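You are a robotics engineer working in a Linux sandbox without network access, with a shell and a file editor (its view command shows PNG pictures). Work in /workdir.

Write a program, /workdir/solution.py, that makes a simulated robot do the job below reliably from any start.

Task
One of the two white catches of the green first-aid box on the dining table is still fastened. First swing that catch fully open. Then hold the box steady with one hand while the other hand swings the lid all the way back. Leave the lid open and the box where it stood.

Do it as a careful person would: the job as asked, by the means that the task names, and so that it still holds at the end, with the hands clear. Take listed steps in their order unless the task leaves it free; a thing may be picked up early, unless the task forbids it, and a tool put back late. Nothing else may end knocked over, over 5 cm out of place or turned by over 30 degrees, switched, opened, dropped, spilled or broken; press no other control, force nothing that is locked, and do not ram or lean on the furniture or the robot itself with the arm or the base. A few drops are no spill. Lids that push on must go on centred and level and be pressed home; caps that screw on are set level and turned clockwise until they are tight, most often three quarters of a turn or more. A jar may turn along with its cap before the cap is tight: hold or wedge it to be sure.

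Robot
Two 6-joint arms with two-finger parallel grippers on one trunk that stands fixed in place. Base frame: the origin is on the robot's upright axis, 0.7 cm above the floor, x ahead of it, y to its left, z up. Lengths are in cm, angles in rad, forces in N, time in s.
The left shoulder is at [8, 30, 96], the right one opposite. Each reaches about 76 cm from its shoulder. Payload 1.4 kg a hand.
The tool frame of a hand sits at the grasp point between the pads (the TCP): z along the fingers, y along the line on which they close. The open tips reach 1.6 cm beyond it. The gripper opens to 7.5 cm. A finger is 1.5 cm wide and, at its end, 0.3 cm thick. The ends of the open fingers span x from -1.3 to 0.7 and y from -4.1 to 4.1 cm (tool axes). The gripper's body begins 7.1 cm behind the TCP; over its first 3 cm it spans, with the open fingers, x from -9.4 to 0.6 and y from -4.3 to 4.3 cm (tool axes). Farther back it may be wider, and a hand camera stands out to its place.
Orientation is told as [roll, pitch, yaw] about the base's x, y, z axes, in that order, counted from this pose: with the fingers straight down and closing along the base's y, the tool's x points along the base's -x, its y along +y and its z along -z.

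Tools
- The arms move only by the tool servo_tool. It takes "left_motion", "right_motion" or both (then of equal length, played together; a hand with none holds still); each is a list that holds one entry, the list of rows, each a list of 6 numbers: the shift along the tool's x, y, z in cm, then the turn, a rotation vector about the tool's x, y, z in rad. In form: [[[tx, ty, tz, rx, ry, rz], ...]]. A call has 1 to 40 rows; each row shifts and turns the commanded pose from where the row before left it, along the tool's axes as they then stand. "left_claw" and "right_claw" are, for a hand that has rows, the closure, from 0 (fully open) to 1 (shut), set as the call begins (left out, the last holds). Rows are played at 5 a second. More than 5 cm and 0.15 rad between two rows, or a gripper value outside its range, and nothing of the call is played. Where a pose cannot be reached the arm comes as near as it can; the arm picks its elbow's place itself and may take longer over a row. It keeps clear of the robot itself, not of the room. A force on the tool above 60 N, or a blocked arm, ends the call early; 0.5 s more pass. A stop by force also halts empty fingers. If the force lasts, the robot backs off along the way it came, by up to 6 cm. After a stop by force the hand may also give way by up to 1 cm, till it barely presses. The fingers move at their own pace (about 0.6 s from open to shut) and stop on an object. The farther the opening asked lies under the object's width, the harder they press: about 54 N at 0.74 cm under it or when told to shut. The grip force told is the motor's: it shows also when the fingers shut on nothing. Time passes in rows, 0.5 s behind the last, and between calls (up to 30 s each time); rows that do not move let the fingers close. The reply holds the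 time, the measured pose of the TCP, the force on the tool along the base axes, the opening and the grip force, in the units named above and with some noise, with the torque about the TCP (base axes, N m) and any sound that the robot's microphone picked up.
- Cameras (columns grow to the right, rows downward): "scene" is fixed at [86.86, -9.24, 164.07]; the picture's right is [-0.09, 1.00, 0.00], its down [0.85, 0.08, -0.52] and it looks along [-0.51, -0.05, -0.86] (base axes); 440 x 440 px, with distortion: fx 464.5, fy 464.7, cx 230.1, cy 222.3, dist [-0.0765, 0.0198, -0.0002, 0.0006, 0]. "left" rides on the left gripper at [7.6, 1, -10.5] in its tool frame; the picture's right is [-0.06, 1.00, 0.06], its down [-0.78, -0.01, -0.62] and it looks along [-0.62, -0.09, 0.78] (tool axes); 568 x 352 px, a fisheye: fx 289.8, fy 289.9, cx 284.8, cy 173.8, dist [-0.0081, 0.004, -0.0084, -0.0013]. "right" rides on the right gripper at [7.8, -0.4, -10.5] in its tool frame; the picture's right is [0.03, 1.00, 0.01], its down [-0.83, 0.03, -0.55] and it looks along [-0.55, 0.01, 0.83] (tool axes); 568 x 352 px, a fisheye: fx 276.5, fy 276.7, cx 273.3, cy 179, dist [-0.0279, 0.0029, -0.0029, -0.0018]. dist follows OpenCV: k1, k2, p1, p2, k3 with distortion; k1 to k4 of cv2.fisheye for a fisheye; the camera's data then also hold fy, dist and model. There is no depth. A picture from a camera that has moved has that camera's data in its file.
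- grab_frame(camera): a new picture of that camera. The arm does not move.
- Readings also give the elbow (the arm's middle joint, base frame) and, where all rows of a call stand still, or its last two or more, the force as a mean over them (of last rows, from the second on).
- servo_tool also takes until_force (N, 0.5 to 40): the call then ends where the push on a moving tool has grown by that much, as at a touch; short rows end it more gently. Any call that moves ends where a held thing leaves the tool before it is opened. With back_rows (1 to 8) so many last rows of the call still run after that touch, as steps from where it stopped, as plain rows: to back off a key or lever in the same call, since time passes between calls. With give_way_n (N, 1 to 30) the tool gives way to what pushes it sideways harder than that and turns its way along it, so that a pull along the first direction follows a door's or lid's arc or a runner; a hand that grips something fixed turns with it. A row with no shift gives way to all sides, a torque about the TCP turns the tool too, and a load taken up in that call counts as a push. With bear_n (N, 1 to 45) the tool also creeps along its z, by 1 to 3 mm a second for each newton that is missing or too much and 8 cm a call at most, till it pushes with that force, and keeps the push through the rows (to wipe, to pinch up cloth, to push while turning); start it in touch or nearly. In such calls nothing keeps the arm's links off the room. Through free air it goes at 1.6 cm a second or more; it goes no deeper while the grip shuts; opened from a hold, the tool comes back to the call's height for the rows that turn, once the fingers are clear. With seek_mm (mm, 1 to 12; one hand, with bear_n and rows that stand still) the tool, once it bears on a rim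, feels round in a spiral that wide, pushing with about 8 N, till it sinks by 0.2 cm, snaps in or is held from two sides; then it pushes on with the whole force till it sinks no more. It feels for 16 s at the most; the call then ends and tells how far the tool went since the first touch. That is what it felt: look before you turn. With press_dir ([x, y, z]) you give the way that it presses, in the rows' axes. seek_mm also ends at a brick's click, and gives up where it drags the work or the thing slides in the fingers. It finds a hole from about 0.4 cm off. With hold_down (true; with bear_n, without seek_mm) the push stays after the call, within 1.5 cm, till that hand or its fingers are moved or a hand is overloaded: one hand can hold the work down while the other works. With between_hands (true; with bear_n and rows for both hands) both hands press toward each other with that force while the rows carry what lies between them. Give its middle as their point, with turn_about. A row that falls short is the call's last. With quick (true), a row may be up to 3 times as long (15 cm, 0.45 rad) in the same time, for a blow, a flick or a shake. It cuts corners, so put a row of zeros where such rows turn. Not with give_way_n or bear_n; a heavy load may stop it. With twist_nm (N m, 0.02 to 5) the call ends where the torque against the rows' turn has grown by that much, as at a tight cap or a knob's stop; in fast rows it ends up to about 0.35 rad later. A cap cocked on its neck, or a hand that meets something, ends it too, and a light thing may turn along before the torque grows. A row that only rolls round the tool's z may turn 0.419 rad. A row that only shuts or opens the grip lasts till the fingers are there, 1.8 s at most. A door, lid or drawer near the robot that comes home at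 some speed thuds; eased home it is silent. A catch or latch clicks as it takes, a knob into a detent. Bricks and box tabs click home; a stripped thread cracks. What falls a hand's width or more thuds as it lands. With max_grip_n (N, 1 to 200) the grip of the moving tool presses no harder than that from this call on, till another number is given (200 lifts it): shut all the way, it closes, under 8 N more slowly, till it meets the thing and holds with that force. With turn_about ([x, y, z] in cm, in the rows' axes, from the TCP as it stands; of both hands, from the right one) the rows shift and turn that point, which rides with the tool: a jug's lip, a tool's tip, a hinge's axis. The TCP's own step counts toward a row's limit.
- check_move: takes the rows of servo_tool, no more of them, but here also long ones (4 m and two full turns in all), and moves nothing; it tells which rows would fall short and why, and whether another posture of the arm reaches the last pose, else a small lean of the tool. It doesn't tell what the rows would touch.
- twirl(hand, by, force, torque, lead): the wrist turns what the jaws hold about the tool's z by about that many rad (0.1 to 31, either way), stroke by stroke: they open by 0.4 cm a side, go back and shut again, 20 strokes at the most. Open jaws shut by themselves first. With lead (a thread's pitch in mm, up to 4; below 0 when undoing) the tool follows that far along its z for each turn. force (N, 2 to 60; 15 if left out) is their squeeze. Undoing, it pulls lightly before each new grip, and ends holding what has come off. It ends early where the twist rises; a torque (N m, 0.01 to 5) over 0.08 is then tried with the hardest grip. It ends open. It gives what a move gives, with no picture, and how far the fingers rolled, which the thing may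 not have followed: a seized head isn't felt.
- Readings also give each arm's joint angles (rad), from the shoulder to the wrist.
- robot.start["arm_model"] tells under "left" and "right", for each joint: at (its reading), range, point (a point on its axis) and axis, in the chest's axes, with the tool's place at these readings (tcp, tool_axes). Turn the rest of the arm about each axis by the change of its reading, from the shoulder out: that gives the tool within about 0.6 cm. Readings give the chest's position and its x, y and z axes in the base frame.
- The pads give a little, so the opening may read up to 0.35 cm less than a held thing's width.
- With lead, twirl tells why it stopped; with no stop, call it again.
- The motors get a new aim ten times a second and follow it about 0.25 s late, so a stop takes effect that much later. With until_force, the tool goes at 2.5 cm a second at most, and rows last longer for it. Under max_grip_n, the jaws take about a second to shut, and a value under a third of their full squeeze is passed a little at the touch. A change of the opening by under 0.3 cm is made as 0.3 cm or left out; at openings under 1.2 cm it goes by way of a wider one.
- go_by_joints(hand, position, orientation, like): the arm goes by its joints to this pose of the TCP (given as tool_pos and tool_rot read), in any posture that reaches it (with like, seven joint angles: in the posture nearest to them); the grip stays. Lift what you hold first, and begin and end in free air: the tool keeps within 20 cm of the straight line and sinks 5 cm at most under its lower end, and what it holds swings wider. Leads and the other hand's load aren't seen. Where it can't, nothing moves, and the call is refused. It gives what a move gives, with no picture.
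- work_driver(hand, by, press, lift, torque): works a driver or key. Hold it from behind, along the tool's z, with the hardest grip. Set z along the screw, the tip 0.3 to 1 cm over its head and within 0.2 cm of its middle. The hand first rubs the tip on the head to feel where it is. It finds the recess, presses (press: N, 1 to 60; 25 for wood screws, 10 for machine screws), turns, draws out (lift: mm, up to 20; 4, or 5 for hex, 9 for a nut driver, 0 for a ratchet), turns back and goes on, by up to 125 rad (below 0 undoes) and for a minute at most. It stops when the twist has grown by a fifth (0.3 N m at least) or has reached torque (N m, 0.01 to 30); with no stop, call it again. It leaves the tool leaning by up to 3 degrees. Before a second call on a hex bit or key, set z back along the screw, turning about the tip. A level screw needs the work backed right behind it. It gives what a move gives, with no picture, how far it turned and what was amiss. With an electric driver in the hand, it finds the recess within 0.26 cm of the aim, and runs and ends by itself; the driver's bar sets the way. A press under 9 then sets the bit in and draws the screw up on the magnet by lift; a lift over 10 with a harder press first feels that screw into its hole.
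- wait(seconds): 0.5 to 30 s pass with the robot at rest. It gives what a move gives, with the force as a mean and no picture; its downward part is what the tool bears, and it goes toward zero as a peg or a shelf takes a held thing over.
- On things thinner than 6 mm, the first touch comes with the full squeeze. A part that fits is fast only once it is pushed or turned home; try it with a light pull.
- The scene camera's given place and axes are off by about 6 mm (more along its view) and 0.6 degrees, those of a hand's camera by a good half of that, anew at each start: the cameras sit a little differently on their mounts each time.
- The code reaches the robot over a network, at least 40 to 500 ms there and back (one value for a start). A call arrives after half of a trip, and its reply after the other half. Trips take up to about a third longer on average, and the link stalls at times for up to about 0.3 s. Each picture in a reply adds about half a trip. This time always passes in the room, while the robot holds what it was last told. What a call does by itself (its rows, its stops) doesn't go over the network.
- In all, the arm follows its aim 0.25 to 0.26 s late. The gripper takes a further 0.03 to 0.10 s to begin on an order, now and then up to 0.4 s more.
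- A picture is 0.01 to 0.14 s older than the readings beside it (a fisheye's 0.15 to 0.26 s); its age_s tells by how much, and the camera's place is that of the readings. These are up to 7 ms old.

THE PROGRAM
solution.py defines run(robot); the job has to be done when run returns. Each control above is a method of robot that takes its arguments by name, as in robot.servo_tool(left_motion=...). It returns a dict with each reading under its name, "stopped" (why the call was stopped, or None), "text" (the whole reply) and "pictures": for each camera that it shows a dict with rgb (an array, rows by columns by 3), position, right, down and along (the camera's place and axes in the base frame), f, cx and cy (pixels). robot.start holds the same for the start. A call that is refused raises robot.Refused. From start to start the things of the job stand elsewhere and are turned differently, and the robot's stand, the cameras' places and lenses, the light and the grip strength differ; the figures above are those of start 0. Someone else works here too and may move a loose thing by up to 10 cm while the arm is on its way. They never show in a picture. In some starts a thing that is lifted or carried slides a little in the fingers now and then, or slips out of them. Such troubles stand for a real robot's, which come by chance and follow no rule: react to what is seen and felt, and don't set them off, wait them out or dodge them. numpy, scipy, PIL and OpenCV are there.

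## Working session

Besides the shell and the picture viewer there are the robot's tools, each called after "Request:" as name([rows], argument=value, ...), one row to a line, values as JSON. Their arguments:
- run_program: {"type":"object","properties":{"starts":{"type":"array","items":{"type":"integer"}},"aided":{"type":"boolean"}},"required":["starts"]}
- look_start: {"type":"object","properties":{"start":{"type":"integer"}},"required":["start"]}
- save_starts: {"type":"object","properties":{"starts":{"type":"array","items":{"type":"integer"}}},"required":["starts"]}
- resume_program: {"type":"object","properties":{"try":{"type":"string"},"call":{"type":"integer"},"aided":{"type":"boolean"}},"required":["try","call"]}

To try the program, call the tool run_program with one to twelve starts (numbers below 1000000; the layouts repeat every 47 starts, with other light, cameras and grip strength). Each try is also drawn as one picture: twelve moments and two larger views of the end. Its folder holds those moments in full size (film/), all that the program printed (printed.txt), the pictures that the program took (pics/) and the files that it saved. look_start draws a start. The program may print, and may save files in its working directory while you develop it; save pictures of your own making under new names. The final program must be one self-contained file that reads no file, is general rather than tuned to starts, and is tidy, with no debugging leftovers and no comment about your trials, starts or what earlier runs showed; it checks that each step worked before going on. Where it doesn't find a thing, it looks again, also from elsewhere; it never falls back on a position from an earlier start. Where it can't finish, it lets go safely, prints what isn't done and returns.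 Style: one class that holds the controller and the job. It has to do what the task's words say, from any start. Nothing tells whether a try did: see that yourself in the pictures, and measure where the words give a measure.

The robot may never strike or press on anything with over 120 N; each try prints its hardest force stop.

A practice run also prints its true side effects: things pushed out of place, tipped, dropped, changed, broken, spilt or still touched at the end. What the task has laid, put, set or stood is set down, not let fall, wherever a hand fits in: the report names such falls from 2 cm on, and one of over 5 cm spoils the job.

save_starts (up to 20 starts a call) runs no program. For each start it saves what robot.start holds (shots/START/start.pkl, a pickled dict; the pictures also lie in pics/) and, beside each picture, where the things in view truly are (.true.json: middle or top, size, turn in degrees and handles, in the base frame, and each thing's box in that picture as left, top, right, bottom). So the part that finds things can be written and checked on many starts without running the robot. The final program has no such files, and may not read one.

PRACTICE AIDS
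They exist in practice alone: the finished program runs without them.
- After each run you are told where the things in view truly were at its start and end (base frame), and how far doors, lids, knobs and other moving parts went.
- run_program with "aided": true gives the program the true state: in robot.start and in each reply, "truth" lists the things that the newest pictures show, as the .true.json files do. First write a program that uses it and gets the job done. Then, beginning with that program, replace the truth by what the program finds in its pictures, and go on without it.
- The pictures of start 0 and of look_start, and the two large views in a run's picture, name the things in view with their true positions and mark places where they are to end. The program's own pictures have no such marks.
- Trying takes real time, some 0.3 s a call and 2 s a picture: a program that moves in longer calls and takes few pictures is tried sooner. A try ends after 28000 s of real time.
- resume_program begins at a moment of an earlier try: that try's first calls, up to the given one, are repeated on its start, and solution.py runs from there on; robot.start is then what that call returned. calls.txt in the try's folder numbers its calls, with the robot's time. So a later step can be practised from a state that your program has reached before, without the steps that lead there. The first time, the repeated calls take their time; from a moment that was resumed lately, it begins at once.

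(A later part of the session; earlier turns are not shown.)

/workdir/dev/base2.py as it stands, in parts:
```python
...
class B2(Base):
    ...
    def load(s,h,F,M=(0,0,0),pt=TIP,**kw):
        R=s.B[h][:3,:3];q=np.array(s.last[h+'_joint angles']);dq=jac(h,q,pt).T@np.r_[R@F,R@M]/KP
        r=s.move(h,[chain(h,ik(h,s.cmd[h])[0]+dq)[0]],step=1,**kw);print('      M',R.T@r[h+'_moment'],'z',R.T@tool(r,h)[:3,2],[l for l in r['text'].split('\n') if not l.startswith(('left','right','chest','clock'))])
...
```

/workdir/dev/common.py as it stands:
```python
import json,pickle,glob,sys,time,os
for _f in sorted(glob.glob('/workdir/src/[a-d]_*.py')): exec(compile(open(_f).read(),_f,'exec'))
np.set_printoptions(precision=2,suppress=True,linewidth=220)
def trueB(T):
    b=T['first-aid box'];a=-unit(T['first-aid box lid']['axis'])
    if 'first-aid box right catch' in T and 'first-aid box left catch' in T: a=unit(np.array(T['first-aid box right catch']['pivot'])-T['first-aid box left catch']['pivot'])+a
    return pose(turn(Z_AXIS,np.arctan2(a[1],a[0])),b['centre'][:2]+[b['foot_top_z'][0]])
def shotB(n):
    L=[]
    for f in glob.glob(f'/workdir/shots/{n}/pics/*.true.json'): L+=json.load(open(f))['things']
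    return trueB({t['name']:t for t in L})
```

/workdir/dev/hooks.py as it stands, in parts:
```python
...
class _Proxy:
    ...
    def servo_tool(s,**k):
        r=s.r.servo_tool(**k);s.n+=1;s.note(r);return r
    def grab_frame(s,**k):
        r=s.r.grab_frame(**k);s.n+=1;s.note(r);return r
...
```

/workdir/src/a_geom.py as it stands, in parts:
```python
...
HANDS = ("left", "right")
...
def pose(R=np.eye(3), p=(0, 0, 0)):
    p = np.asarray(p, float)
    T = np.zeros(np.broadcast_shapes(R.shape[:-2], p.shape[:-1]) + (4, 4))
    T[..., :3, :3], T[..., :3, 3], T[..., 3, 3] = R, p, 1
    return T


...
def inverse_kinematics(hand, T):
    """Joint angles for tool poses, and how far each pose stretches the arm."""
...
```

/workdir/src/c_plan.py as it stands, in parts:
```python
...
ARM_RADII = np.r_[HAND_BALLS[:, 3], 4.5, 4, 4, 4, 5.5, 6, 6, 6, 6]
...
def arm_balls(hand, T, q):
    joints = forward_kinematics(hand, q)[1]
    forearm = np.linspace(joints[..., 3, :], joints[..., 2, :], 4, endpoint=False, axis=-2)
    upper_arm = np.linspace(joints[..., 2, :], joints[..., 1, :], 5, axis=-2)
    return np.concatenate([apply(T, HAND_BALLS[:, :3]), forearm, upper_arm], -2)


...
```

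```bash
cd /workdir && dev/L 022_start18 0 999 | awk '/^pry_catch|^draw|^withdraw|^PLAN|SURVEY|^!!|^let_go|TRK/ {print; next} /dq/ {match($0,/dq \[[^]]*\]/); s=substr($0,RSTART+4,RLENGTH-5); n=split(s,a," "); m=0; for(i=1;i<=n;i++){v=a[i]<0?-a[i]:a[i]; if(v>m)m=v}; if(m>50||/w 2\./||/stopped/){ if(!p)print prev; print; p=1} else p=0; prev=$0}' | cut -c1-150 | head -120
```

```text
 SURVEY [0. -0.] -0.0  ang [0.0] 
PLAN pry right z [-0.71 -0.26 -0.66] y [0. -0.93 0.37] x [0.71 -0.26 -0.66]
 TRK 1 True 0.95 [0.01 0.01] -0.0 lid 0.0
pry_catch right
 31 35.7 r [-8.42 -7.55 8.95] dq [3 9 10 -6 -5 1] F [10 5 1] w 0.0 44N ang [0.0] 
 32 37.3 r [-8.48 -7.59 8.71] dq [1 45 5 105 0 -8] F [11 6 4] w 0.0 45N ang [0.0] 
 33 38.9 r [-8.3 -7.59 8.49] dq [3 73 43 137 -12 -13] F [-1 -1 9] w 0.0 45N ang [0.0] 
 34 41.3 r [-8.31 -7.43 8.06] dq [7 125 58 247 -27 -19] F [3 1 14] w 0.0 44N ang [0.0] 
 35 42.7 r [-8.58 -7.55 8.53] dq [8 125 68 251 -27 -16] F [2 0 15] w 2.14 0N ang [0.0] box [-0.1 -0.2 0.] 1 0
 36 45.1 r [-9.08 -7.76 9.07] dq [1 51 32 125 -4 -8] F [2 1 7] w 2.18 0N ang [0.0] box [-0.1 -0.2 0.] 1 0
 37 47.5 r [-9.25 -7.83 9.37] dq [0 0 4 3 -2 -1] F [-5 -2 -1] w 2.21 0N ang [0.0] box [-0.1 -0.2 0.] 1 0
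 38 49.9 r [-5.43 -6.15 13.3] dq [5 -13 -1 2 3 5] F [-6 -4 -2] w 2.21 0N ang [0.0] box [-0.1 -0.2 0.] 1 0
pry_catch right
 60 71.7 r [-8.65 -7.63 8.99] dq [0 -25 41 -12 1 -3] F [9 4 0] w 0.0 40N ang [0.0] box [-0.1 -0.2 0.] 1 0
 61 73.3 r [-8.71 -7.63 8.74] dq [-1 29 42 77 -8 -6] F [5 2 6] w 0.0 40N ang [0.0] box [-0.1 -0.2 0.] 1 0
 62 75.7 r [-8.18 -7.71 8.2] dq [12 113 74 193 -38 -15] F [-5 -5 14] w 0.0 40N ang [0.0] box [-0.1 -0.2 0.] 1 0
 63 78.2 r [-8.18 -7.51 7.58] dq [28 179 133 330 -76 -19] F [4 -2 23] w 0.0 40N ang [0.1] box [-0.2 -0.2 0.] 1 0
 64 80.0 r [-8.91 -9.81 9.87] dq [0 0 0 0 0 0] F [-9 -5 4] w 2.18 0N ang [0.0] box [-0.5 -0.7 0.] 2 0 stopped in row 3 (right hand): the arm was block
!! pry_catch stopped in row 3 (right hand): the arm was blocked (hand on something outside)
let_go
withdraw right
 65 82.9 r [-4.77 -7.53 12.38] dq [6 -48 64 -113 18 17] F [-7 -5 -2] w 2.21 0N ang [0.0] box [-0.5 -0.7 0.] 2 0
 66 90.9 r [17.1 37.54 19.52] dq [-6 11 -11 12 5 -11] F [4 -1 1] w 2.21 0N ang [0.0] box [-0.5 -0.7 0.] 2 0
 SURVEY [-0.43 -0.72] 1.7 [0. 90. 0.1] ang [0.0] box [-0.5 -0.7 0.] 2 0
PLAN pry right z [-0.68 -0.34 -0.66] y [0.1 -0.92 0.37] x [0.73 -0.19 -0.66]
 TRK 15 True 0.95 [-0.42 -0.72] 1.7 lid 0.0
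pry_catch right
 102 131.2 r [-8.34 -7.62 8.94] dq [-3 40 -9 21 -11 -8] F [1 0 2] w 0.0 41N ang [0.0] box [-0.4 -0.8 0.] 2 0
 103 132.8 r [-8.14 -7.48 8.81] dq [-1 45 22 75 -3 -12] F [4 2 4] w 0.0 41N ang [0.0] box [-0.4 -0.8 0.] 2 0
 104 134.3 r [-7.86 -7.57 8.55] dq [1 79 31 148 -3 -17] F [-6 -3 7] w 0.0 41N ang [0.0] box [-0.4 -0.8 0.] 2 0
 105 136.8 r [-7.32 -7.49 8.21] dq [2 131 64 224 -12 -24] F [-3 -3 12] w 0.0 41N ang [0.0] box [-0.4 -0.8 0.] 2 0
 106 138.2 r [-7.48 -7.59 8.59] dq [0 146 39 250 -21 -24] F [-2 -2 14] w 2.14 0N ang [0.0] box [-0.6 -1. 0.] 3 0
 107 140.6 r [-7.79 -7.9 9.05] dq [-2 53 27 122 -4 -15] F [-2 -1 7] w 2.18 0N ang [0.0] box [-0.6 -1. 0.] 3 0
 108 143.0 r [-7.69 -7.93 9.43] dq [-2 8 -3 -5 -6 -4] F [-5 -4 -2] w 2.21 0N ang [0.0] box [-0.6 -1. 0.] 3 0
 109 145.2 r [-5.6 -6.3 14.14] dq [-4 -4 3 6 -9 -9] F [8 4 0] w 2.21 0N ang [0.0] box [-0.6 -1. 0.] 3 0
pry_catch right
 127 163.7 r [-8.2 -7.67 8.98] dq [0 30 -15 30 -12 -8] F [2 1 1] w 0.0 45N ang [0.0] box [-0.6 -1. 0.] 3 0
 128 165.3 r [-8.02 -7.55 8.74] dq [-1 54 -4 99 -4 -11] F [-2 -2 4] w 0.0 45N ang [0.0] box [-0.6 -1. 0.] 3 0
 129 167.7 r [-7.41 -7.55 8.18] dq [12 130 42 221 -26 -22] F [4 0 13] w 0.0 45N ang [0.0] box [-0.6 -1. 0.] 3 0
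 130 170.1 r [-7.1 -7.31 7.52] dq [25 185 105 330 -49 -29] F [2 -4 21] w 0.0 45N ang [0.0] box [-0.6 -1. 0.] 3 0
 131 171.5 r [-6.13 -8.96 8.01] dq [0 183 120 326 -37 -30] F [-2 -2 21] w 2.14 0N ang [0.0] box [-0.8 -1.5 0.] 4 0
 132 174.7 r [-6.54 -9.13 8.9] dq [-1 87 54 171 -6 -21] F [8 5 9] w 2.18 0N ang [0.0] box [-0.8 -1.5 0.] 4 0
 133 177.3 r [-6.57 -9.25 9.42] dq [-3 17 -22 17 -9 -5] F [6 2 -1] w 2.21 0N ang [0.0] box [-0.8 -1.5 0.] 4 0
 134 179.7 r [-4.97 -6.22 13.49] dq [-10 8 -34 22 -16 -11] F [-7 -3 -3] w 2.21 0N ang [0.0] box [-0.8 -1.5 0.] 4 0
pry_catch right
 163 209.6 r [-8.53 -7.43 8.87] dq [-4 30 5 16 -13 -7] F [-7 -4 2] w 0.0 44N ang [0.0] box [-0.8 -1.5 0.] 4 0
 164 211.2 r [-8.36 -7.4 8.74] dq [-1 39 35 74 0 -9] F [0 -1 4] w 0.0 43N ang [0.0] box [-0.8 -1.5 0.] 4 0
 165 214.6 r [-7.51 -7.28 7.63] dq [23 180 89 315 -49 -29] F [2 -2 18] w 0.0 44N ang [0.0] box [-0.8 -1.5 0.] 4 0
 166 216.2 r [-7.34 -7.28 7.53] dq [28 181 138 314 -56 -27] F [-3 -6 22] w 0.0 43N ang [0.0] box [-0.8 -1.5 0.] 4 0
 167 217.6 r [-6.58 -8.82 7.97] dq [10 189 123 342 -33 -20] F [3 -1 21] w 2.14 0N ang [0.0] box [-1. -1.9 0.] 6 0
 168 220.0 r [-6.82 -8.98 8.59] dq [-3 129 73 258 -3 -30] F [-3 -2 13] w 2.14 0N ang [0.0] box [-1. -1.9 0.] 6 0
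 169 223.2 r [-7. -9.22 9.41] dq [-3 16 -16 20 -9 -7] F [6 4 0] w 2.21 0N ang [0.0] box [-1. -1.9 0.] 6 0
 170 225.8 r [-5.33 -6.58 15.44] dq [-11 21 -29 17 -13 -6] F [10 6 1] w 2.21 0N ang [0.0] box [-1. -1.9 0.] 6 0
pry_catch right
 200 256.6 r [-8.63 -7.63 9.38] dq [-4 32 15 13 -14 -6] F [1 1 2] w 0.0 45N ang [0.0] box [-1. -1.9 0.] 6 0
 201 258.1 r [-8.41 -7.39 8.75] dq [-1 47 3 96 -5 -11] F [8 3 4] w 0.0 45N ang [0.0] box [-1. -1.9 0.] 6 0
 202 261.9 r [-7.42 -7.27 7.54] dq [31 188 81 323 -57 -22] F [2 -3 20] w 0.0 45N ang [0.0] box [-1. -1.9 0.] 6 0
 203 263.5 r [-7.41 -7.25 7.41] dq [38 195 101 350 -68 -23] F [2 -4 22] w 0.0 44N ang [0.0] box [-1. -1.9 0.] 6 0
 204 264.9 r [-6.41 -9.08 7.93] dq [13 193 112 357 -50 -29] F [0 -2 21] w 2.14 0N ang [0.1] box [-1.1 -2.7 0.] 8 0
 205 266.5 r [-6.69 -9.06 8.31] dq [-1 157 95 327 0 -31] F [-2 -2 16] w 2.14 0N ang [0.0] box [-1.1 -2.7 0.] 8 0
 206 270.5 r [-6.9 -9.32 9.37] dq [-3 15 -4 11 -11 -5] F [4 2 0] w 2.21 0N ang [0.0] box [-1.1 -2.7 0.] 8 0
 207 273.1 r [-5.57 -6.51 14.5] dq [-8 8 -33 30 -14 -7] F [2 2 -1] w 2.21 0N ang [0.0] box [-1.1 -2.7 0.] 8 0
withdraw right
draw_nearer
PLAN pry right z [-0.5 -0.24 -0.83] y [0. -0.96 0.28] x [0.87 -0.14 -0.48]
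 TRK 40 True 0.92 [-1.06 -2.65] 7.3 lid 0.0
!! draw_nearer the box has been moved
let_go
withdraw right
 SURVEY [-0. 0.] 0.0 [0.2 90. 0.] ang [0.0] box [-1.1 -2.7 0.] 8 0
PLAN pry left z [-0.73 0.03 -0.68] y [-0.3 -0.91 0.28] x [0.61 -0.4 -0.68]
 TRK 42 True 0.87 [0.01 -0.01] 0.0 lid 0.0
let_go
withdraw left
 SURVEY [0. -0.] 0.0 [0.2 90. 0.1] ang [0.0] box [-1.1 -2.7 0.] 8 0
PLAN pry left z [-0.73 0.03 -0.68] y [-0.3 -0.91 0.28] x [0.61 -0.4 -0.68]
 TRK 45 True 0.88 [0. -0.] -0.0 lid 0.0
let_go
withdraw left
 SURVEY [-0. -0.] 0.0 [0.2 90. 0.1] ang [0.0] box [-1.1 -2.7 0.] 8 0
PLAN pry left z [-0.73 0.03 -0.68] y [-0.3 -0.91 0.28] x [0.61 -0.4 -0.68]
 TRK 48 True 0.89 [0.01 -0.01] -0.0 lid 0.0
let_go
withdraw left
 SURVEY [0. -0.] 0.0 [0.2 90. 0.1] ang [0.0] box [-1.1 -2.7 0.] 8 0
PLAN pry left z [-0.73 0.03 -0.68] y [-0.3 -0.91 0.28] x [0.61 -0.4 -0.68]
 TRK 51 True 0.89 [0.01 -0.01] 0.0 lid 0.0
let_go
withdraw left
 SURVEY [-0. -0.] 0.0 [0.2 90. 0.1] ang [0.0] box [-1.1 -2.7 0.] 8 0
PLAN pry left z [-0.73 0.03 -0.68] y [-0.3 -0.91 0.28] x [0.61 -0.4 -0.68]
 TRK 54 True 0.89 [0.01 -0.01] -0.0 lid 0.0
let_go
withdraw left
 SURVEY [-0.01 -0.] 0.0 [0.2 90. 0.1] ang [0.0] box [-1.1 -2.7 0.] 8 0
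PLAN pry left z [-0.73 0.03 -0.68] y [-0.3 -0.91 0.28] x [0.61 -0.4 -0.68]
 TRK 57 True 0.88 [0.01 -0.01] 0.0 lid 0.0
let_go
withdraw left
 SURVEY [0. -0.] 0.0 [0.2 90. 0.] ang [0.0] box [-1.1 -2.7 0.] 8 0
PLAN pry left z [-0.73 0.03 -0.68] y [-0.3 -0.91 0.28] x [0.61 -0.4 -0.68]
 TRK 60 True 0.88 [0.01 -0.01] 0.0 lid 0.0
let_go
withdraw left
```

```bash
cd /workdir && sed -n '125,133p' runs/022_start18/calls.txt | cut -c1-120; cat > solution.py <<'EOF'
from PIL import Image
def run(robot):
    def shot(i):
        r=robot.grab_frame(camera='right');Image.fromarray(r['pictures']['right']['rgb']).save('s%d.png'%i)
        print(i,r['right_tool_pos'],r['right_tool_rot'],r['right_grip_width'],r['right_gripper_force'],r['right_wrist_force'],[(t['centre'],t['now']) for t in r['truth'] if 'left catch' in t['name']])
    shot(0)
    for i,w in enumerate((0.4,0.8,1.2,1.6,2.2)):
        robot.servo_tool(right_motion=[[[0]*6]*4],right_claw=1-w/7.5);shot(i+1)
EOF
```

```text
125 161.5 s servo_tool
126 162.7 s servo_tool
127 163.7 s servo_tool
128 165.3 s servo_tool
129 167.7 s servo_tool
130 170.1 s servo_tool
131 171.5 s servo_tool
132 174.7 s servo_tool
133 177.3 s servo_tool
```

Request:
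resume_program(try="022_start18", call=130, aided=true)

```text
start 18: the program crashed; ended at 170 s after 1 calls; force stops 0; side effects: first aid lid is still touched; first aid left is still touched; picture: runs/023_start18/film.png
truly, at the start (base frame, cm): first-aid box left catch middle [67.5, 1.8, 82.3], turned to 0.0 degrees (shut 0.0, open 90.0); first-aid box middle [57.9, -5.3, 78.4], turned 168.0 degrees; first-aid box lid middle [57.9, -5.2, 82.6], turned to -0.0 degrees (shut 0.0, open 100.0); first-aid box right catch middle [52.4, 7.8, 79.5], turned to 90.0 degrees (shut 0.0, open 90.0); plaster pack middle [51.4, -7.0, 76.5], turned 171.0 degrees; right charger bay spring contact middle [50.9, 62.9, 84.1], slid to -0.0 (shut 0.0, open 0.3); battery charger middle [50.6, 66.5, 83.4], turned -50.0 degrees; rechargeable battery middle [39.8, 73.3, 83.0], turned -50.0 degrees
truly, at the end (base frame, cm): first-aid box left catch middle [68.0, 3.1, 82.3], turned to 0.0 degrees (shut 0.0, open 90.0); first-aid box middle [58.7, -4.4, 78.4], turned 171.0 degrees; first-aid box lid middle [58.7, -4.3, 82.6], turned to -0.0 degrees (shut 0.0, open 100.0); apple middle [79.6, 6.8, 79.4], turned 147.0 degrees; first-aid box right catch middle [52.7, 8.4, 79.5], turned to 90.0 degrees (shut 0.0, open 90.0); plaster pack middle [52.3, -6.5, 76.5], turned 174.0 degrees; fruit bowl middle [83.5, 8.9, 78.5], turned 87.0 degrees; apple middle [83.8, 13.2, 79.4], turned 87.0 degrees; lemon middle [87.2, 6.5, 79.0], turned -153.0 degrees; right charger bay spring contact middle [50.9, 62.9, 84.1], slid to -0.0 (shut 0.0, open 0.3); draughts piece middle [86.3, -26.8, 76.5], turned 118.0 degrees; battery charger middle [50.6, 66.5, 83.4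], turned -50.0 degrees; draughts piece middle [98.8, -18.9, 76.5], turned 118.0 degrees; draughts piece middle [85.2, -31.9, 76.5], turned 118.0 degrees; draughts piece middle [91.4, -27.9, 76.5], turned 118.0 degrees; corn flake dispenser knob middle [106.1, -1.8, 91.4], turned to -0.0 degrees (shut 0.0, open 360.0)
truly, parts that move: first-aid box left catch turns from 0 (shut) to 90 (open) degrees: 0 at the start, 0 to 0.1 on the way, 0 at the end; first-aid box lid turns from 0 (shut) to 100 (open) degrees: -0 at the start, -0 to -0 on the way, -0 at the end; first-aid box right catch turns from 0 (shut) to 90 (open) degrees: 90 at the start, 90 to 90 on the way, 90 at the end; right charger bay spring contact slides from 0 (shut) to 3 (open) mm: -0 at the start, -0 to -0 on the way, -0 at the end; corn flake dispenser knob turns from 0 (shut) to 360 (open) degrees: -0 at the start, -0 to -0 on the way, -0 at the end
Traceback (most recent call last):
  File "solution.py", line 6, in run
    shot(0)
    ~~~~^^^
  File "solution.py", line 5, in shot
    print(i,r['right_tool_pos'],r['right_tool_rot'],r['right_grip_width'],r['right_gripper_force'],r['right_wrist_force'],[(t['centre'],t['now']) for t in r['truth'] if 'left catch' in t['name']])
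            ~^^^^^^^^^^^^^^^^^^
KeyError: 'right_tool_pos'
```

```bash
cd /workdir && cat > solution.py <<'EOF'
from PIL import Image
def run(robot):
    def shot(i,r):
        g=robot.grab_frame(camera='right');Image.fromarray(g['pictures']['right']['rgb']).save('s%d.png'%i)
        print(i,r['right_tool_pos'],r['right_tool_rot'],r['right_grip_width'],r['right_gripper_force'],r['right_wrist_force'],[(t['centre'],t['now']) for t in g['truth'] if 'left catch' in t['name']])
    shot(0,robot.start)
    for i,w in enumerate((0.4,0.8,1.2,1.6,2.2)):
        shot(i+1,robot.servo_tool(right_motion=[[[0]*6]*4],right_claw=1-w/7.5))
EOF
```

```text
(no output)
```

Request:
resume_program(try="022_start18", call=130, aided=true)

```text
start 18: the program ran to its end; ended at 179 s after 11 calls; force stops 0; side effects: first aid lid is still touched; picture: runs/024_start18/film.png
truly, at the start (base frame, cm): first-aid box left catch middle [67.5, 1.8, 82.3], turned to 0.0 degrees (shut 0.0, open 90.0); first-aid box middle [57.9, -5.3, 78.4], turned 168.0 degrees; first-aid box lid middle [57.9, -5.2, 82.6], turned to -0.0 degrees (shut 0.0, open 100.0); first-aid box right catch middle [52.4, 7.8, 79.5], turned to 90.0 degrees (shut 0.0, open 90.0); plaster pack middle [51.4, -7.0, 76.5], turned 171.0 degrees; right charger bay spring contact middle [50.9, 62.9, 84.1], slid to -0.0 (shut 0.0, open 0.3); battery charger middle [50.6, 66.5, 83.4], turned -50.0 degrees; rechargeable battery middle [39.8, 73.3, 83.0], turned -50.0 degrees
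truly, at the end (base frame, cm): first-aid box left catch middle [68.2, 4.1, 82.3], turned to 0.0 degrees (shut 0.0, open 90.0); first-aid box middle [59.1, -3.8, 78.4], turned 173.0 degrees; first-aid box lid middle [59.1, -3.7, 82.6], turned to -0.0 degrees (shut 0.0, open 100.0); apple middle [79.6, 6.8, 79.4], turned 147.0 degrees; first-aid box right catch middle [52.6, 8.8, 79.5], turned to 90.0 degrees (shut 0.0, open 90.0); fruit bowl middle [83.5, 8.9, 78.5], turned 87.0 degrees; apple middle [83.8, 13.2, 79.4], turned 87.0 degrees; lemon middle [87.2, 6.5, 79.0], turned -153.0 degrees; right charger bay spring contact middle [50.9, 62.9, 84.1], slid to -0.0 (shut 0.0, open 0.3); battery charger middle [50.6, 66.5, 83.4], turned -50.0 degrees; draughts piece middle [98.8, -18.9, 76.5], turned 118.0 degrees; draughts piece middle [85.2, -31.9, 76.5], turned 118.0 degrees; corn flake dispenser knob middle [106.1, -1.8, 91.4], turned to -0.0 degrees (shut 0.0, open 360.0); draughts piece middle [105.0, -15.0, 76.5], turned 118.0 degrees; rechargeable battery middle [39.8, 73.3, 83.0], turned -50.0 degrees; corn flake dispenser middle [110.3, 1.7, 93.7], turned -50.0 degrees
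truly, parts that move: first-aid box left catch turns from 0 (shut) to 90 (open) degrees: 0 at the start, 0 to 0 on the way, 0 at the end; first-aid box lid turns from 0 (shut) to 100 (open) degrees: -0 at the start, -0 to -0 on the way, -0 at the end; first-aid box right catch turns from 0 (shut) to 90 (open) degrees: 90 at the start, 90 to 90 on the way, 90 at the end; right charger bay spring contact slides from 0 (shut) to 3 (open) mm: -0 at the start, -0 to -0 on the way, -0 at the end; corn flake dispenser knob turns from 0 (shut) to 360 (open) degrees: -0 at the start, -0 to -0 on the way, -0 at the end
0 [66.0, 1.22, 82.93] [0.526, -0.67, -0.442] 0.0 45.0 [0.8, -3.8, 21.6] [([68.0, 3.1, 82.3], 0.0)]
1 [65.89, 1.58, 83.03] [0.527, -0.67, -0.44] 0.32 0.1 [-1.7, -3.4, 20.2] [([68.1, 3.8, 82.3], 0.0)]
2 [65.95, 1.59, 83.11] [0.527, -0.674, -0.438] 0.74 0.1 [-2.1, -3.6, 20.3] [([68.2, 4.0, 82.3], 0.0)]
3 [66.01, 1.69, 83.18] [0.536, -0.677, -0.447] 1.09 0.0 [1.9, -1.8, 20.0] [([68.2, 4.1, 82.3], 0.0)]
4 [65.99, 1.84, 83.23] [0.541, -0.677, -0.443] 1.54 0.0 [-0.2, -3.3, 20.7] [([68.2, 4.1, 82.3], 0.0)]
5 [66.03, 2.09, 83.36] [0.555, -0.676, -0.447] 2.18 0.1 [1.9, -0.9, 21.0] [([68.2, 4.1, 82.3], 0.0)]
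```

```bash
cd /workdir && python3 - <<'EOF'
from PIL import Image
import glob
d=sorted(glob.glob('runs/*_start18'))[-1]
W=Image.new('RGB',(600*3,450*2))
for i in range(6):
    W.paste(Image.open(f'{d}/s{i}.png').crop((205,85,365,205)).resize((600,450),Image.LANCZOS),(i%3*600,i//3*450))
W.save('/tmp/a.png')
EOF
```

```text
(no output)
```

View /tmp/a.png

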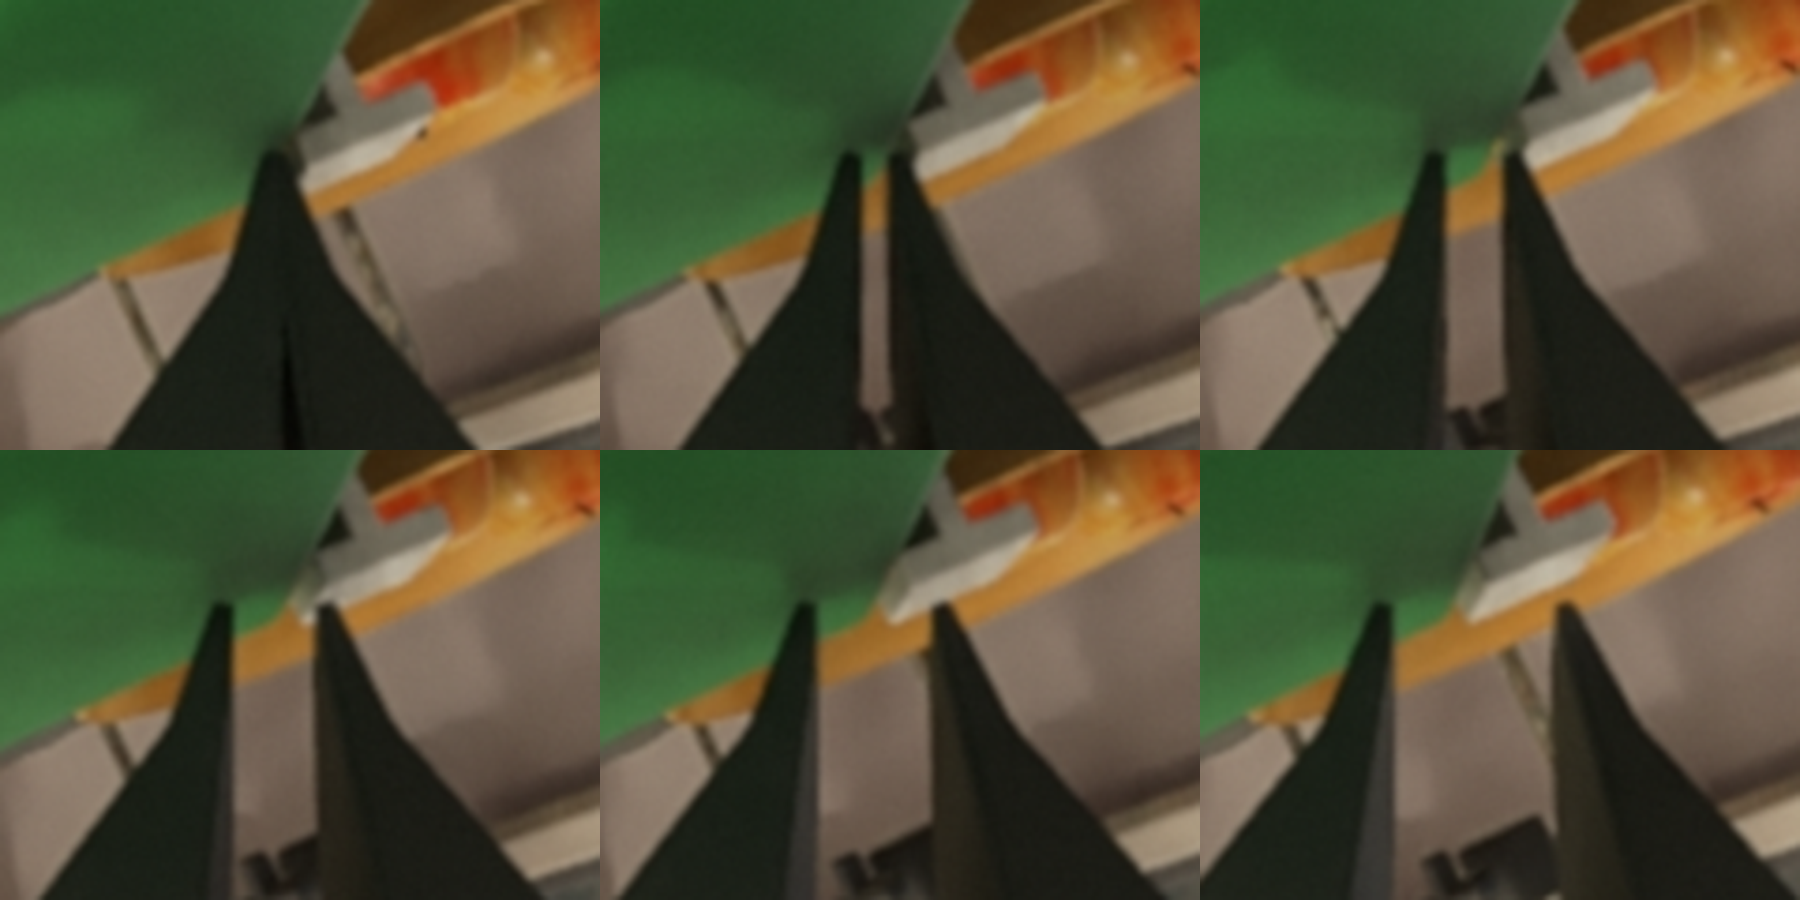

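```bash
cd /workdir && grep -c . runs/022_start13/log.txt; grep -n "^open_lid\|^pry_catch" runs/022_start13/log.txt | head -3; dev/L 022_start13 0 999 | awk '/^open_lid/{c++} c==1' | grep -v "LOC" | cut -c1-230 | awk 'NR<4 || /carry|pinch|withdraw|TRK|SURVEY|!!|reach|stopped/ || (f&&1) {print} /carry_lid left 1.78/{f=1}' | head -50
```

```text
341
7:pry_catch left
50:open_lid
98:open_lid
open_lid
PLAN lid left w 4.0 z [0. 0.64 -0.77] x [-0. -0.77 -0.64] spin [140. 0. 0.] tip [0. -9.11 7.02] hold [12. -6. 5.85] z [-0.71 -0. -0.71] crack 12
take_tab left
 TRK 10 True 0.91 [-0.27 -0.08] -0.7 lid 0.0
 57 100.4 r [9.49 -3.78 24.3] dq [0 0 0 0 0 0] F [1 -1 1] w 7.5 0N lid[0.3] box [-0.3 -0.1 0.] -1 0 right hand out of reach, approached as far as the arm can: row 1 (row 1: the arm would meet the other arm; short by 1.9 cm and 0.0
 TRK 14 True 0.74 [-0.25 -0.11] -1.0 lid 0.5
 61 103.8 r [10.7 -4.47 23.52] dq [0 0 0 0 0 0] F [1 1 0] w 0.0 40N lid[0.3] box [-0.3 -0.1 0.] -1 0 right hand out of reach, approached as far as the arm can: row 1 (row 1: the arm would meet the other arm; short by 0.8 cm and 0.
 62 104.6 r [10.71 -4.49 23.5] dq [0 0 0 0 0 0] F [1 1 2] w 0.0 41N lid[0.3] box [-0.3 -0.1 0.] -1 0 right hand out of reach, approached as far as the arm can: row 1 (row 1: the arm would meet the other arm; short by 1.0 cm and 0.
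 63 105.4 r [10.71 -4.49 23.5] dq [0 0 0 0 0 0] F [1 2 1] w 0.0 41N lid[0.3] box [-0.3 -0.1 0.] -1 0 right hand out of reach, approached as far as the arm can: row 1 (row 1: the arm would meet the other arm; short by 0.9 cm and 0.
 64 106.2 r [10.71 -4.49 23.5] dq [0 0 0 0 0 0] F [0 1 2] w 0.0 41N lid[0.3] box [-0.3 -0.1 0.] -1 0 right hand out of reach, approached as far as the arm can: row 1 (row 1: the arm would meet the other arm; short by 1.0 cm and 0.
 66 107.2 r [10.73 -4.54 23.49] dq [0 0 0 0 0 0] F [0 0 1] w 0.0 41N lid[0.3] box [-0.3 -0.1 0.] -1 0 right hand out of reach, approached as far as the arm can: row 1 (row 1: the arm would meet the other arm; short by 1.0 cm and 0
 67 108.0 r [10.73 -4.54 23.49] dq [0 0 0 0 0 0] F [0 0 1] w 0.0 40N lid[0.3] box [-0.3 -0.1 0.] -1 0 right hand out of reach, approached as far as the arm can: row 1 (row 1: the arm would meet the other arm; short by 1.0 cm and 0
 68 108.8 r [10.73 -4.54 23.49] dq [0 0 0 0 0 0] F [0 0 1] w 0.0 40N lid[0.3] box [-0.3 -0.1 0.] -1 0 right hand out of reach, approached as far as the arm can: row 1 (row 1: the arm would meet the other arm; short by 1.0 cm and 0
 69 109.7 r [10.73 -4.54 23.49] dq [0 0 0 0 0 0] F [1 0 2] w 0.0 40N lid[0.3] box [-0.3 -0.1 0.] -1 0 right hand out of reach, approached as far as the arm can: row 1 (row 1: the arm would meet the other arm; short by 1.0 cm and 0
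 71 110.7 r [10.73 -4.54 23.49] dq [0 0 0 0 0 0] F [1 0 2] w 0.0 40N lid[0.3] box [-0.3 -0.1 0.] -1 0 right hand out of reach, approached as far as the arm can: row 1 (row 1: the arm would meet the other arm; short by 1.0 cm and 0
 72 111.5 r [10.73 -4.54 23.49] dq [0 0 0 0 0 0] F [1 0 2] w 0.0 40N lid[0.3] box [-0.3 -0.1 0.] -1 0 right hand out of reach, approached as far as the arm can: row 1 (row 1: the arm would meet the other arm; short by 1.0 cm and 0
 73 112.3 r [10.73 -4.54 23.49] dq [0 0 0 0 0 0] F [1 0 2] w 0.0 40N lid[0.3] box [-0.3 -0.1 0.] -1 0 right hand out of reach, approached as far as the arm can: row 1 (row 1: the arm would meet the other arm; short by 0.9 cm and 0
 74 113.1 r [10.73 -4.54 23.49] dq [0 0 0 0 0 0] F [0 0 2] w 0.0 40N lid[0.3] box [-0.3 -0.1 0.] -1 0 right hand out of reach, approached as far as the arm can: row 1 (row 1: the arm would meet the other arm; short by 1.0 cm and 0
!! brace_box the right hand does not get to its place
!! open_lid the right hand does not get to its place
withdraw right
 76 114.2 r [10.73 -4.54 23.49] dq [0 0 0 0 0 0] F [1 1 2] w 0.0 40N lid[0.3] box [-0.3 -0.1 0.] -1 0 right hand out of reach, approached as far as the arm can: row 1 (row 1: the arm would meet the other arm; short by 0.6 cm and 0
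carry_lid left 0
withdraw left
 SURVEY [-0.29 -0.08] -1.0  lid[-0.0] box [-0.3 -0.1 0.] -1 0
```

```bash
cd /workdir && dev/L 022_start28 0 999 | awk '/^open_lid/{c++} c>=1' | sed 's/err.*//' | cut -c1-170
```

```text
open_lid
PLAN lid right w 1.4522876655278003 z [0.85 0.31 -0.42] x [-0.34 0.94 -0.] spin [20.1 -34.81 19.18] tip [0.12 -9.39 7.34] hold [-10. 10.16 4.5] z [0.49 -0.59 -0.64] crack
take_tab right
 43 80.0 r [-3.2 -11.63 12.31] dq [-1 19 -4 -5 -7 2] F [-2 1 2] w 3.68 0N lid[-0.0] 
 TRK 10 True 0.95 [0.02 0.05] -0.1 lid 0.0
 LOC 11 r 0.92 186 tip [-3.57 -11.55 12.43] jump [-0.38 0.1 0.11] 
 46 82.8 r [0.1 -10.62 7.61] dq [2 25 -26 12 3 4] F [6 -2 0] w 3.68 0N lid[-0.0] 
 LOC 12 r 0.86 141 tip [-0.07 -10.99 7.49] jump [-0.18 -0.36 -0.12] 
 48 84.4 r [-0.09 -9.23 6.82] dq [2 -7 -14 10 1 0] F [8 0 -2] w 3.68 0N lid[-0.0] box [-0. 0.1 0.] 0 0
 49 85.4 r [-0.06 -9.24 6.87] dq [1 0 -32 21 -7 -8] F [-2 -1 -2] w 3.68 0N lid[-0.0] box [-0. 0.1 0.] 0 0
 50 86.5 r [0.31 -9.53 7.95] dq [1 1 -14 13 0 -7] F [-6 0 0] w 3.68 0N lid[-0.0] box [-0. 0.1 0.] 0 0
 51 87.8 r [-0.01 -9.31 7.17] dq [3 5 0 -3 5 0] F [7 0 -1] w 3.68 0N lid[-0.0] box [-0. 0.1 0.] 0 0
 LOC 13 r 0.85 92 tip [0.2 -9.48 7.07] jump [0.2 -0.17 -0.1] 
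 53 89.1 r [-0.09 -9.2 6.77] dq [3 -16 0 -1 8 3] F [6 0 -3] w 3.7 0N lid[-0.0] box [-0. 0.1 0.] 0 0
 54 90.2 r [0.02 -9.18 7.24] dq [1 -10 -20 2 4 0] F [-1 -1 -3] w 3.68 0N lid[-0.0] box [-0. 0.1 0.] 0 0
 55 91.3 r [0.12 -9.53 7.44] dq [-1 15 -31 11 -6 2] F [-8 1 1] w 3.68 0N lid[-0.0] box [-0. 0.1 0.] 0 0
 56 92.3 r [0.29 -9.38 7.71] dq [1 20 -32 20 -5 0] F [-1 0 1] w 3.68 0N lid[-0.0] box [-0. 0.1 0.] 0 0
 LOC 14 r 0.87 115 tip [0.22 -9.34 7.73] jump [-0.07 0.04 0.02] 
 58 93.7 r [0.07 -9.48 7.61] dq [-1 25 -32 16 -2 0] F [-7 0 1] w 3.68 0N lid[-0.0] box [-0. 0.1 0.] 0 0
 59 94.8 r [0.5 -9.57 7.77] dq [1 24 -21 15 4 2] F [0 0 2] w 3.68 0N lid[-0.0] box [-0. 0.1 0.] 0 0
 60 96.0 r [-0.23 -9.25 6.77] dq [-1 16 0 5 2 -5] F [0 0 2] w 3.68 0N lid[-0.0] box [-0. 0.1 0.] 0 0
 61 97.3 r [0.04 -9.18 6.94] dq [0 3 -25 10 0 -4] F [2 1 0] w 3.68 0N lid[-0.0] box [-0. 0.1 0.] 0 0
 LOC 15 r 0.86 84 tip [0.16 -9.24 6.87] jump [0.12 -0.06 -0.07] 
!! take_tab the right hand does not get to its place
!! open_lid the right hand does not get to its place
let_go
withdraw right
 63 100.2 r [-3.44 -10.36 10.53] dq [-3 -9 -2 5 -13 -4] F [6 1 -2] w 3.68 0N lid[-0.0] box [0.1 0.2 0.] 0 0
 65 111.3 r [-40.55 -10.72 18.7] dq [-2 -6 2 6 9 -6] F [4 0 1] w 3.68 0N lid[-0.0] box [0.1 0.2 0.] 0 0
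survey
 SURVEY [0.04 0.17] -0.2  lid[-0.0] box [0.1 0.2 0.] 0 0
open_lid
PLAN lid right w 1.4522876655278003 z [0.85 0.31 -0.42] x [-0.34 0.94 -0.] spin [20.1 -34.81 19.18] tip [0.12 -9.39 7.34] hold [-10. 10.16 4.5] z [0.49 -0.59 -0.64] crack
take_tab right
 68 122.3 r [-3.04 -11.68 12.38] dq [-3 15 4 -3 -7 0] F [0 0 3] w 3.68 0N lid[-0.0] box [0.1 0.2 0.] 0 0
 TRK 17 True 0.94 [0.04 0.18] -0.2 lid 0.0
 LOC 18 r 0.92 182 tip [-3.1 -11.14 12.61] jump [-0.07 0.54 0.23] 
 71 125.0 r [0.06 -10.57 7.54] dq [1 21 -24 2 1 5] F [-10 0 2] w 3.68 0N lid[-0.0] box [0.1 0.2 0.] 0 0
 LOC 19 r 0.87 139 tip [-0.14 -10.9 7.49] jump [-0.19 -0.33 -0.05] 
 73 126.5 r [-0.14 -9.23 6.82] dq [3 -8 -13 8 4 1] F [10 -2 -2] w 3.68 0N lid[-0.0] box [0.1 0.3 0.] 0 0
 74 127.8 r [0.04 -9.29 7.14] dq [3 -6 -15 3 0 -3] F [-8 0 1] w 3.68 0N lid[-0.0] box [0.1 0.3 0.] 0 0
 75 128.8 r [0.36 -9.58 7.67] dq [0 -8 -14 11 -6 -4] F [8 0 -3] w 3.68 0N lid[-0.0] box [0.1 0.3 0.] 0 0
 76 129.9 r [0.14 -9.39 7.34] dq [0 -2 -7 12 -6 -6] F [6 -1 -2] w 3.68 0N lid[-0.0] box [0.1 0.3 0.] 0 0
 LOC 20 r 0.81 98 tip [0.33 -9.56 7.18] jump [0.19 -0.16 -0.16] 
 78 131.3 r [-0.09 -9.12 6.76] dq [0 -8 -12 3 0 4] F [4 0 -2] w 3.68 0N lid[-0.0] box [0.1 0.3 0.] 0 0
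 79 132.3 r [-0.09 -9.31 6.92] dq [-2 -1 -28 12 -9 1] F [-1 0 -2] w 3.68 0N lid[-0.0] box [0.1 0.3 0.] 0 0
 80 133.4 r [0.26 -9.45 7.5] dq [0 4 -25 16 -11 -6] F [-5 0 0] w 3.68 0N lid[-0.0] box [0.1 0.3 0.] 0 0
 81 134.4 r [0.15 -9.52 7.51] dq [-1 4 -3 12 -7 -4] F [1 0 1] w 3.68 0N lid[-0.0] box [0.1 0.3 0.] 0 0
 LOC 21 r 0.89 113 tip [0.18 -9.33 7.54] jump [0.03 0.19 0.03] 
 83 135.8 r [0.14 -9.38 7.49] dq [-3 15 -16 18 -9 -10] F [-4 -1 1] w 3.68 0N lid[-0.0] box [0.1 0.3 0.] 0 0
 84 136.9 r [0.11 -9.41 7.45] dq [-3 20 -23 24 -11 -15] F [-9 0 4] w 3.68 0N lid[-0.0] box [0.1 0.3 0.] 0 0
 LOC 22 r 0.88 112 tip [0.15 -9.32 7.53] jump [0.04 0.09 0.08] 
 86 139.7 r [0.12 -9.11 7.75] dq [-3 17 -11 12 6 -2] F [-3 0 2] w 1.91 12N lid[0.7] box [0.1 0.3 0.] 0 0
 87 140.9 r [0.12 -9.11 7.75] dq [-3 17 -11 12 6 -2] F [-3 -1 1] w 1.91 12N lid[0.7] box [0.1 0.3 0.] 0 0
brace_box left
 89 153.5 l [-11.78 12.19 10.] dq [7 7 3 4 7 3] F [0 2 1] w 7.5 0N lid[1.0] box [0.1 0.4 0.] 0 0
 TRK 23 True 0.94 [0.1 0.29] -0.5 lid 0.9
 LOC 24 l 0.88 119 tip [-11.29 12.4 9.92] jump [0.62 0.39 -0.08] 
 92 155.8 l [-11.28 12.48 9.87] dq [7 7 4 0 8 2] F [0 2 0] w 0.0 44N lid[1.0] box [0.1 0.4 0.] 0 0
 93 157.8 l [-10.04 10.96 4.39] dq [-4 5 -8 -2 -7 -3] F [-2 4 2] w 0.0 43N lid[1.0] box [0.1 0.4 0.] 0 0
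 LOC 25 l 0.90 114 tip [-10.32 10.83 4.38] jump [-0.28 -0.13 -0.02] 
 95 159.2 l [-10.05 9.91 4.52] dq [-5 8 -6 7 -7 -5] F [-3 4 1] w 0.0 43N lid[1.0] box [0.1 0.4 0.] 0 0
 LOC 26 l 0.88 110 tip [-10.05 9.97 4.58] jump [-0.01 0.06 0.06] 
 LOC 27 r 0.86 91 tip [0.08 -9.21 7.78] jump [-0.01 -0.03 -0.06] 
carry_lid right 1.7802358370342162 left
 98 168.3 r [-0.07 -7.61 13.99] dq [3 -13 -4 14 18 -12] F [4 0 -2] w 1.59 7N lid[21.0] box [0.1 0.4 0.] 0 0
 98 168.3 l [-10.01 9.47 4.44] dq [-4 2 -1 7 -9 -5] F [-2 3 2] w 0.0 44N lid[21.0] box [0.1 0.4 0.] 0 0
 TRK 28 True 0.93 [0.07 0.32] -0.7 lid 21.0
 100 177.1 r [-0.04 -4.41 19.22] dq [4 -9 -6 8 0 -3] F [6 0 0] w 1.33 9N lid[41.5] box [0.1 0.3 0.] 0 0
 100 177.1 l [-10.04 9.03 3.96] dq [-4 -4 1 0 -8 -6] F [-4 4 2] w 0.0 44N lid[41.5] box [0.1 0.3 0.] 0 0
 TRK 29 True 0.93 [0.14 0.34] -0.7 lid 41.7
 102 183.5 r [0.01 -1.11 22.44] dq [0 0 0 0 0 0] F [7 1 1] w 0.6 11N lid[57.3] box [0.3 0.2 0.] -1 0 stopped in row 26 (right hand): the held thing left the tool
 102 183.5 l [-10.11 9.04 3.21] dq [0 0 0 0 0 0] F [0 -1 0] w 0.0 43N lid[57.3] box [0.3 0.2 0.] -1 0 stopped in row 26 (right hand): the held thing left the tool
 TRK 30 True 0.91 [0.35 0.13] -1.7 lid 57.6
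 104 192.3 r [-0. 5.24 24.73] dq [9 -26 17 -6 -28 -13] F [1 -1 -1] w 0.6 11N lid[75.8] box [0.6 0.4 0.] 1 0
 104 192.3 l [-10.42 8.89 2.93] dq [-3 5 -13 9 -5 -6] F [-3 4 2] w 0.0 43N lid[75.8] box [0.6 0.4 0.] 1 0
 TRK 31 True 0.92 [0.67 0.4] 0.3 lid 76.2
 106 201.0 r [-0.47 10.49 25.01] dq [12 -9 17 -21 -41 -7] F [-2 -4 -3] w 0.6 11N lid[92.2] box [1.2 1. 0.] 6 0
 106 201.0 l [-10.28 8.53 2.71] dq [0 1 -8 8 -3 3] F [-3 4 1] w 0.0 43N lid[92.2] box [1.2 1. 0.] 6 0
 TRK 32 True 0.84 [1.24 0.97] 5.8 lid 93.0
 108 205.6 r [0.47 11.3 24.93] dq [10 -22 47 -26 -33 -8] F [4 2 3] w 0.6 11N lid[95.4] box [1.8 1.2 0.] 7 0
 108 205.6 l [-9.93 8.93 2.49] dq [0 3 4 -16 -3 -5] F [-3 4 2] w 0.0 44N lid[95.4] box [1.8 1.2 0.] 7 0
 TRK 33 True 0.84 [1.9 1.21] 7.0 lid 96.4
 110 209.0 r [-0.2 11.36 24.83] dq [10 -21 43 -34 -23 0] F [1 -2 0] w 0.62 12N lid[95.7] box [1.9 1.3 0.] 8 0
 110 209.0 l [-10.34 8.83 2.36] dq [-1 3 0 -15 -5 -4] F [-2 3 3] w 0.0 44N lid[95.7] box [1.9 1.3 0.] 8 0
 TRK 34 True 0.83 [1.94 1.27] 8.1 lid 96.5
 112 212.3 r [0.05 11.32 24.84] dq [7 -22 44 -32 -28 0] F [4 1 2] w 0.62 12N lid[96.1] box [1.9 1.2 0.] 9 0
 112 212.3 l [-10.1 8.86 2.16] dq [0 2 -2 -10 -3 2] F [-3 2 2] w 0.0 44N lid[96.1] box [1.9 1.2 0.] 9 0
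 TRK 35 True 0.83 [2.04 1.2] 8.3 lid 97.0
 114 215.5 r [0.01 11.33 24.83] dq [10 -23 45 -33 -24 -1] F [4 2 3] w 0.62 13N lid[96.0] box [1.9 1.2 0.] 9 0
 114 215.5 l [-10.08 8.92 1.97] dq [-1 3 0 -12 -4 -1] F [-4 2 2] w 0.0 43N lid[96.0] box [1.9 1.2 0.] 9 0
 TRK 36 True 0.83 [2.06 1.17] 8.5 lid 96.9
 116 218.6 r [0.01 11.48 24.78] dq [6 -21 41 -31 -30 1] F [4 1 2] w 0.62 13N lid[96.5] box [2. 1.1 0.] 9 0
 116 218.6 l [-10.06 8.89 1.75] dq [-2 0 3 -18 -5 -4] F [-4 4 1] w 0.0 44N lid[96.5] box [2. 1.1 0.] 9 0
 TRK 37 True 0.84 [2.12 1.11] 8.6 lid 97.3
!! carry_lid the lid does not follow the hand
!! open_lid the lid does not follow the hand
let_go
withdraw left
 118 221.4 l [-11.5 11.3 6.42] dq [9 -21 5 19 12 17] F [2 -1 -2] w 0.0 44N lid[96.5] box [2. 1.1 0.] 9 0
 120 234.8 l [17.78 43.99 18.47] dq [1 -20 9 10 2 8] F [2 0 0] w 0.0 43N lid[96.4] box [2. 1.1 0.] 9 0
withdraw right
 121 236.2 r [0.06 12.09 24.74] dq [0 -22 41 -33 -20 -6] F [1 0 1] w 2.21 0N lid[96.4] box [2. 1.1 0.] 9 0
 122 239.1 r [-2.81 12.34 30.83] dq [-2 -36 48 -37 -11 -15] F [2 1 0] w 2.21 0N lid[97.6] box [2. 1.1 0.] 9 0
 123 247.1 r [-42.93 -4.84 18.82] dq [0 -1 -2 12 13 -2] F [5 0 1] w 2.21 0N lid[97.6] box [2. 1.1 0.] 9 0
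survey
 SURVEY [2.1 1.18] 8.5 [90. 90. 98.1] lid[97.6] box [2. 1.1 0.] 9 0
```

```bash
cd /workdir && grep -n "would meet" runs/022_start13/log.txt | awk '{print $2,$4,$5,$6,$7}' | awk '{k=$2 int($4) int($5); if(k!=p) print; p=k}' | head -12 | tr '\n' ';'; cat > /tmp/t.py <<'EOF'
exec(open('/workdir/dev/common.py').read())
L=pickle.load(open('runs/022_start13/log.pkl','rb'))
bad={int(l.split()[0]) for l in open('runs/022_start13/log.txt') if 'would meet' in l}
names=['h%d'%i for i in range(10)]+['body','wrist','rod1','rod2','cam','knuckle','f1','f2','f3','elbow','u1','u2','u3','sh']
last=None
for e in L:
    if e['n']-1 in bad:
        r=e['read'];b={}
        for h in HANDS:
            T=pose(Rotation.from_euler("xyz", r[f"{h}_tool_rot"]).as_matrix() @ np.diag([-1.0, 1, -1]),r[h+'_tool_pos']);b[h]=arm_balls(h,T,inverse_kinematics(h,T)[0])
        D=cdist(b['left'],b['right']);G=D-ARM_RADII[:,None]-ARM_RADII
        o=[(names[i],names[j],round(float(D[i,j]),1),round(float(G[i,j]),1)) for i,j in zip(*np.unravel_index(np.argsort(G.ravel())[:4],G.shape))]
        if o[0][:2]!=last: print(e['n'],o)
        last=o[0][:2]
EOF
python3 /tmp/t.py
```

```text
57 r [ 9.49 -3.78;61 r [10.7 -4.47 23.52];134 r [16.58 -2.7 18.31];141 l [ 0.17 7.06;146 l [ 0.19 6.99;159 l [-1.14 5.91 27.07];180 l [-0.84 6.43 27.88];201 l [-0.95 5.85 26.61];222 l [-0.56 6.64 27.61];58 [('f2', 'h4', 11.6, 5.6), ('f2', 'h9', 11.7, 5.7), ('f1', 'h4', 12.3, 6.3), ('f3', 'h9', 12.7, 6.7)]
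145 [('elbow', 'wrist', 15.9, 5.9), ('f3', 'wrist', 14.5, 6.0), ('elbow', 'knuckle', 16.4, 6.4), ('f3', 'knuckle', 15.0, 6.5)]
```

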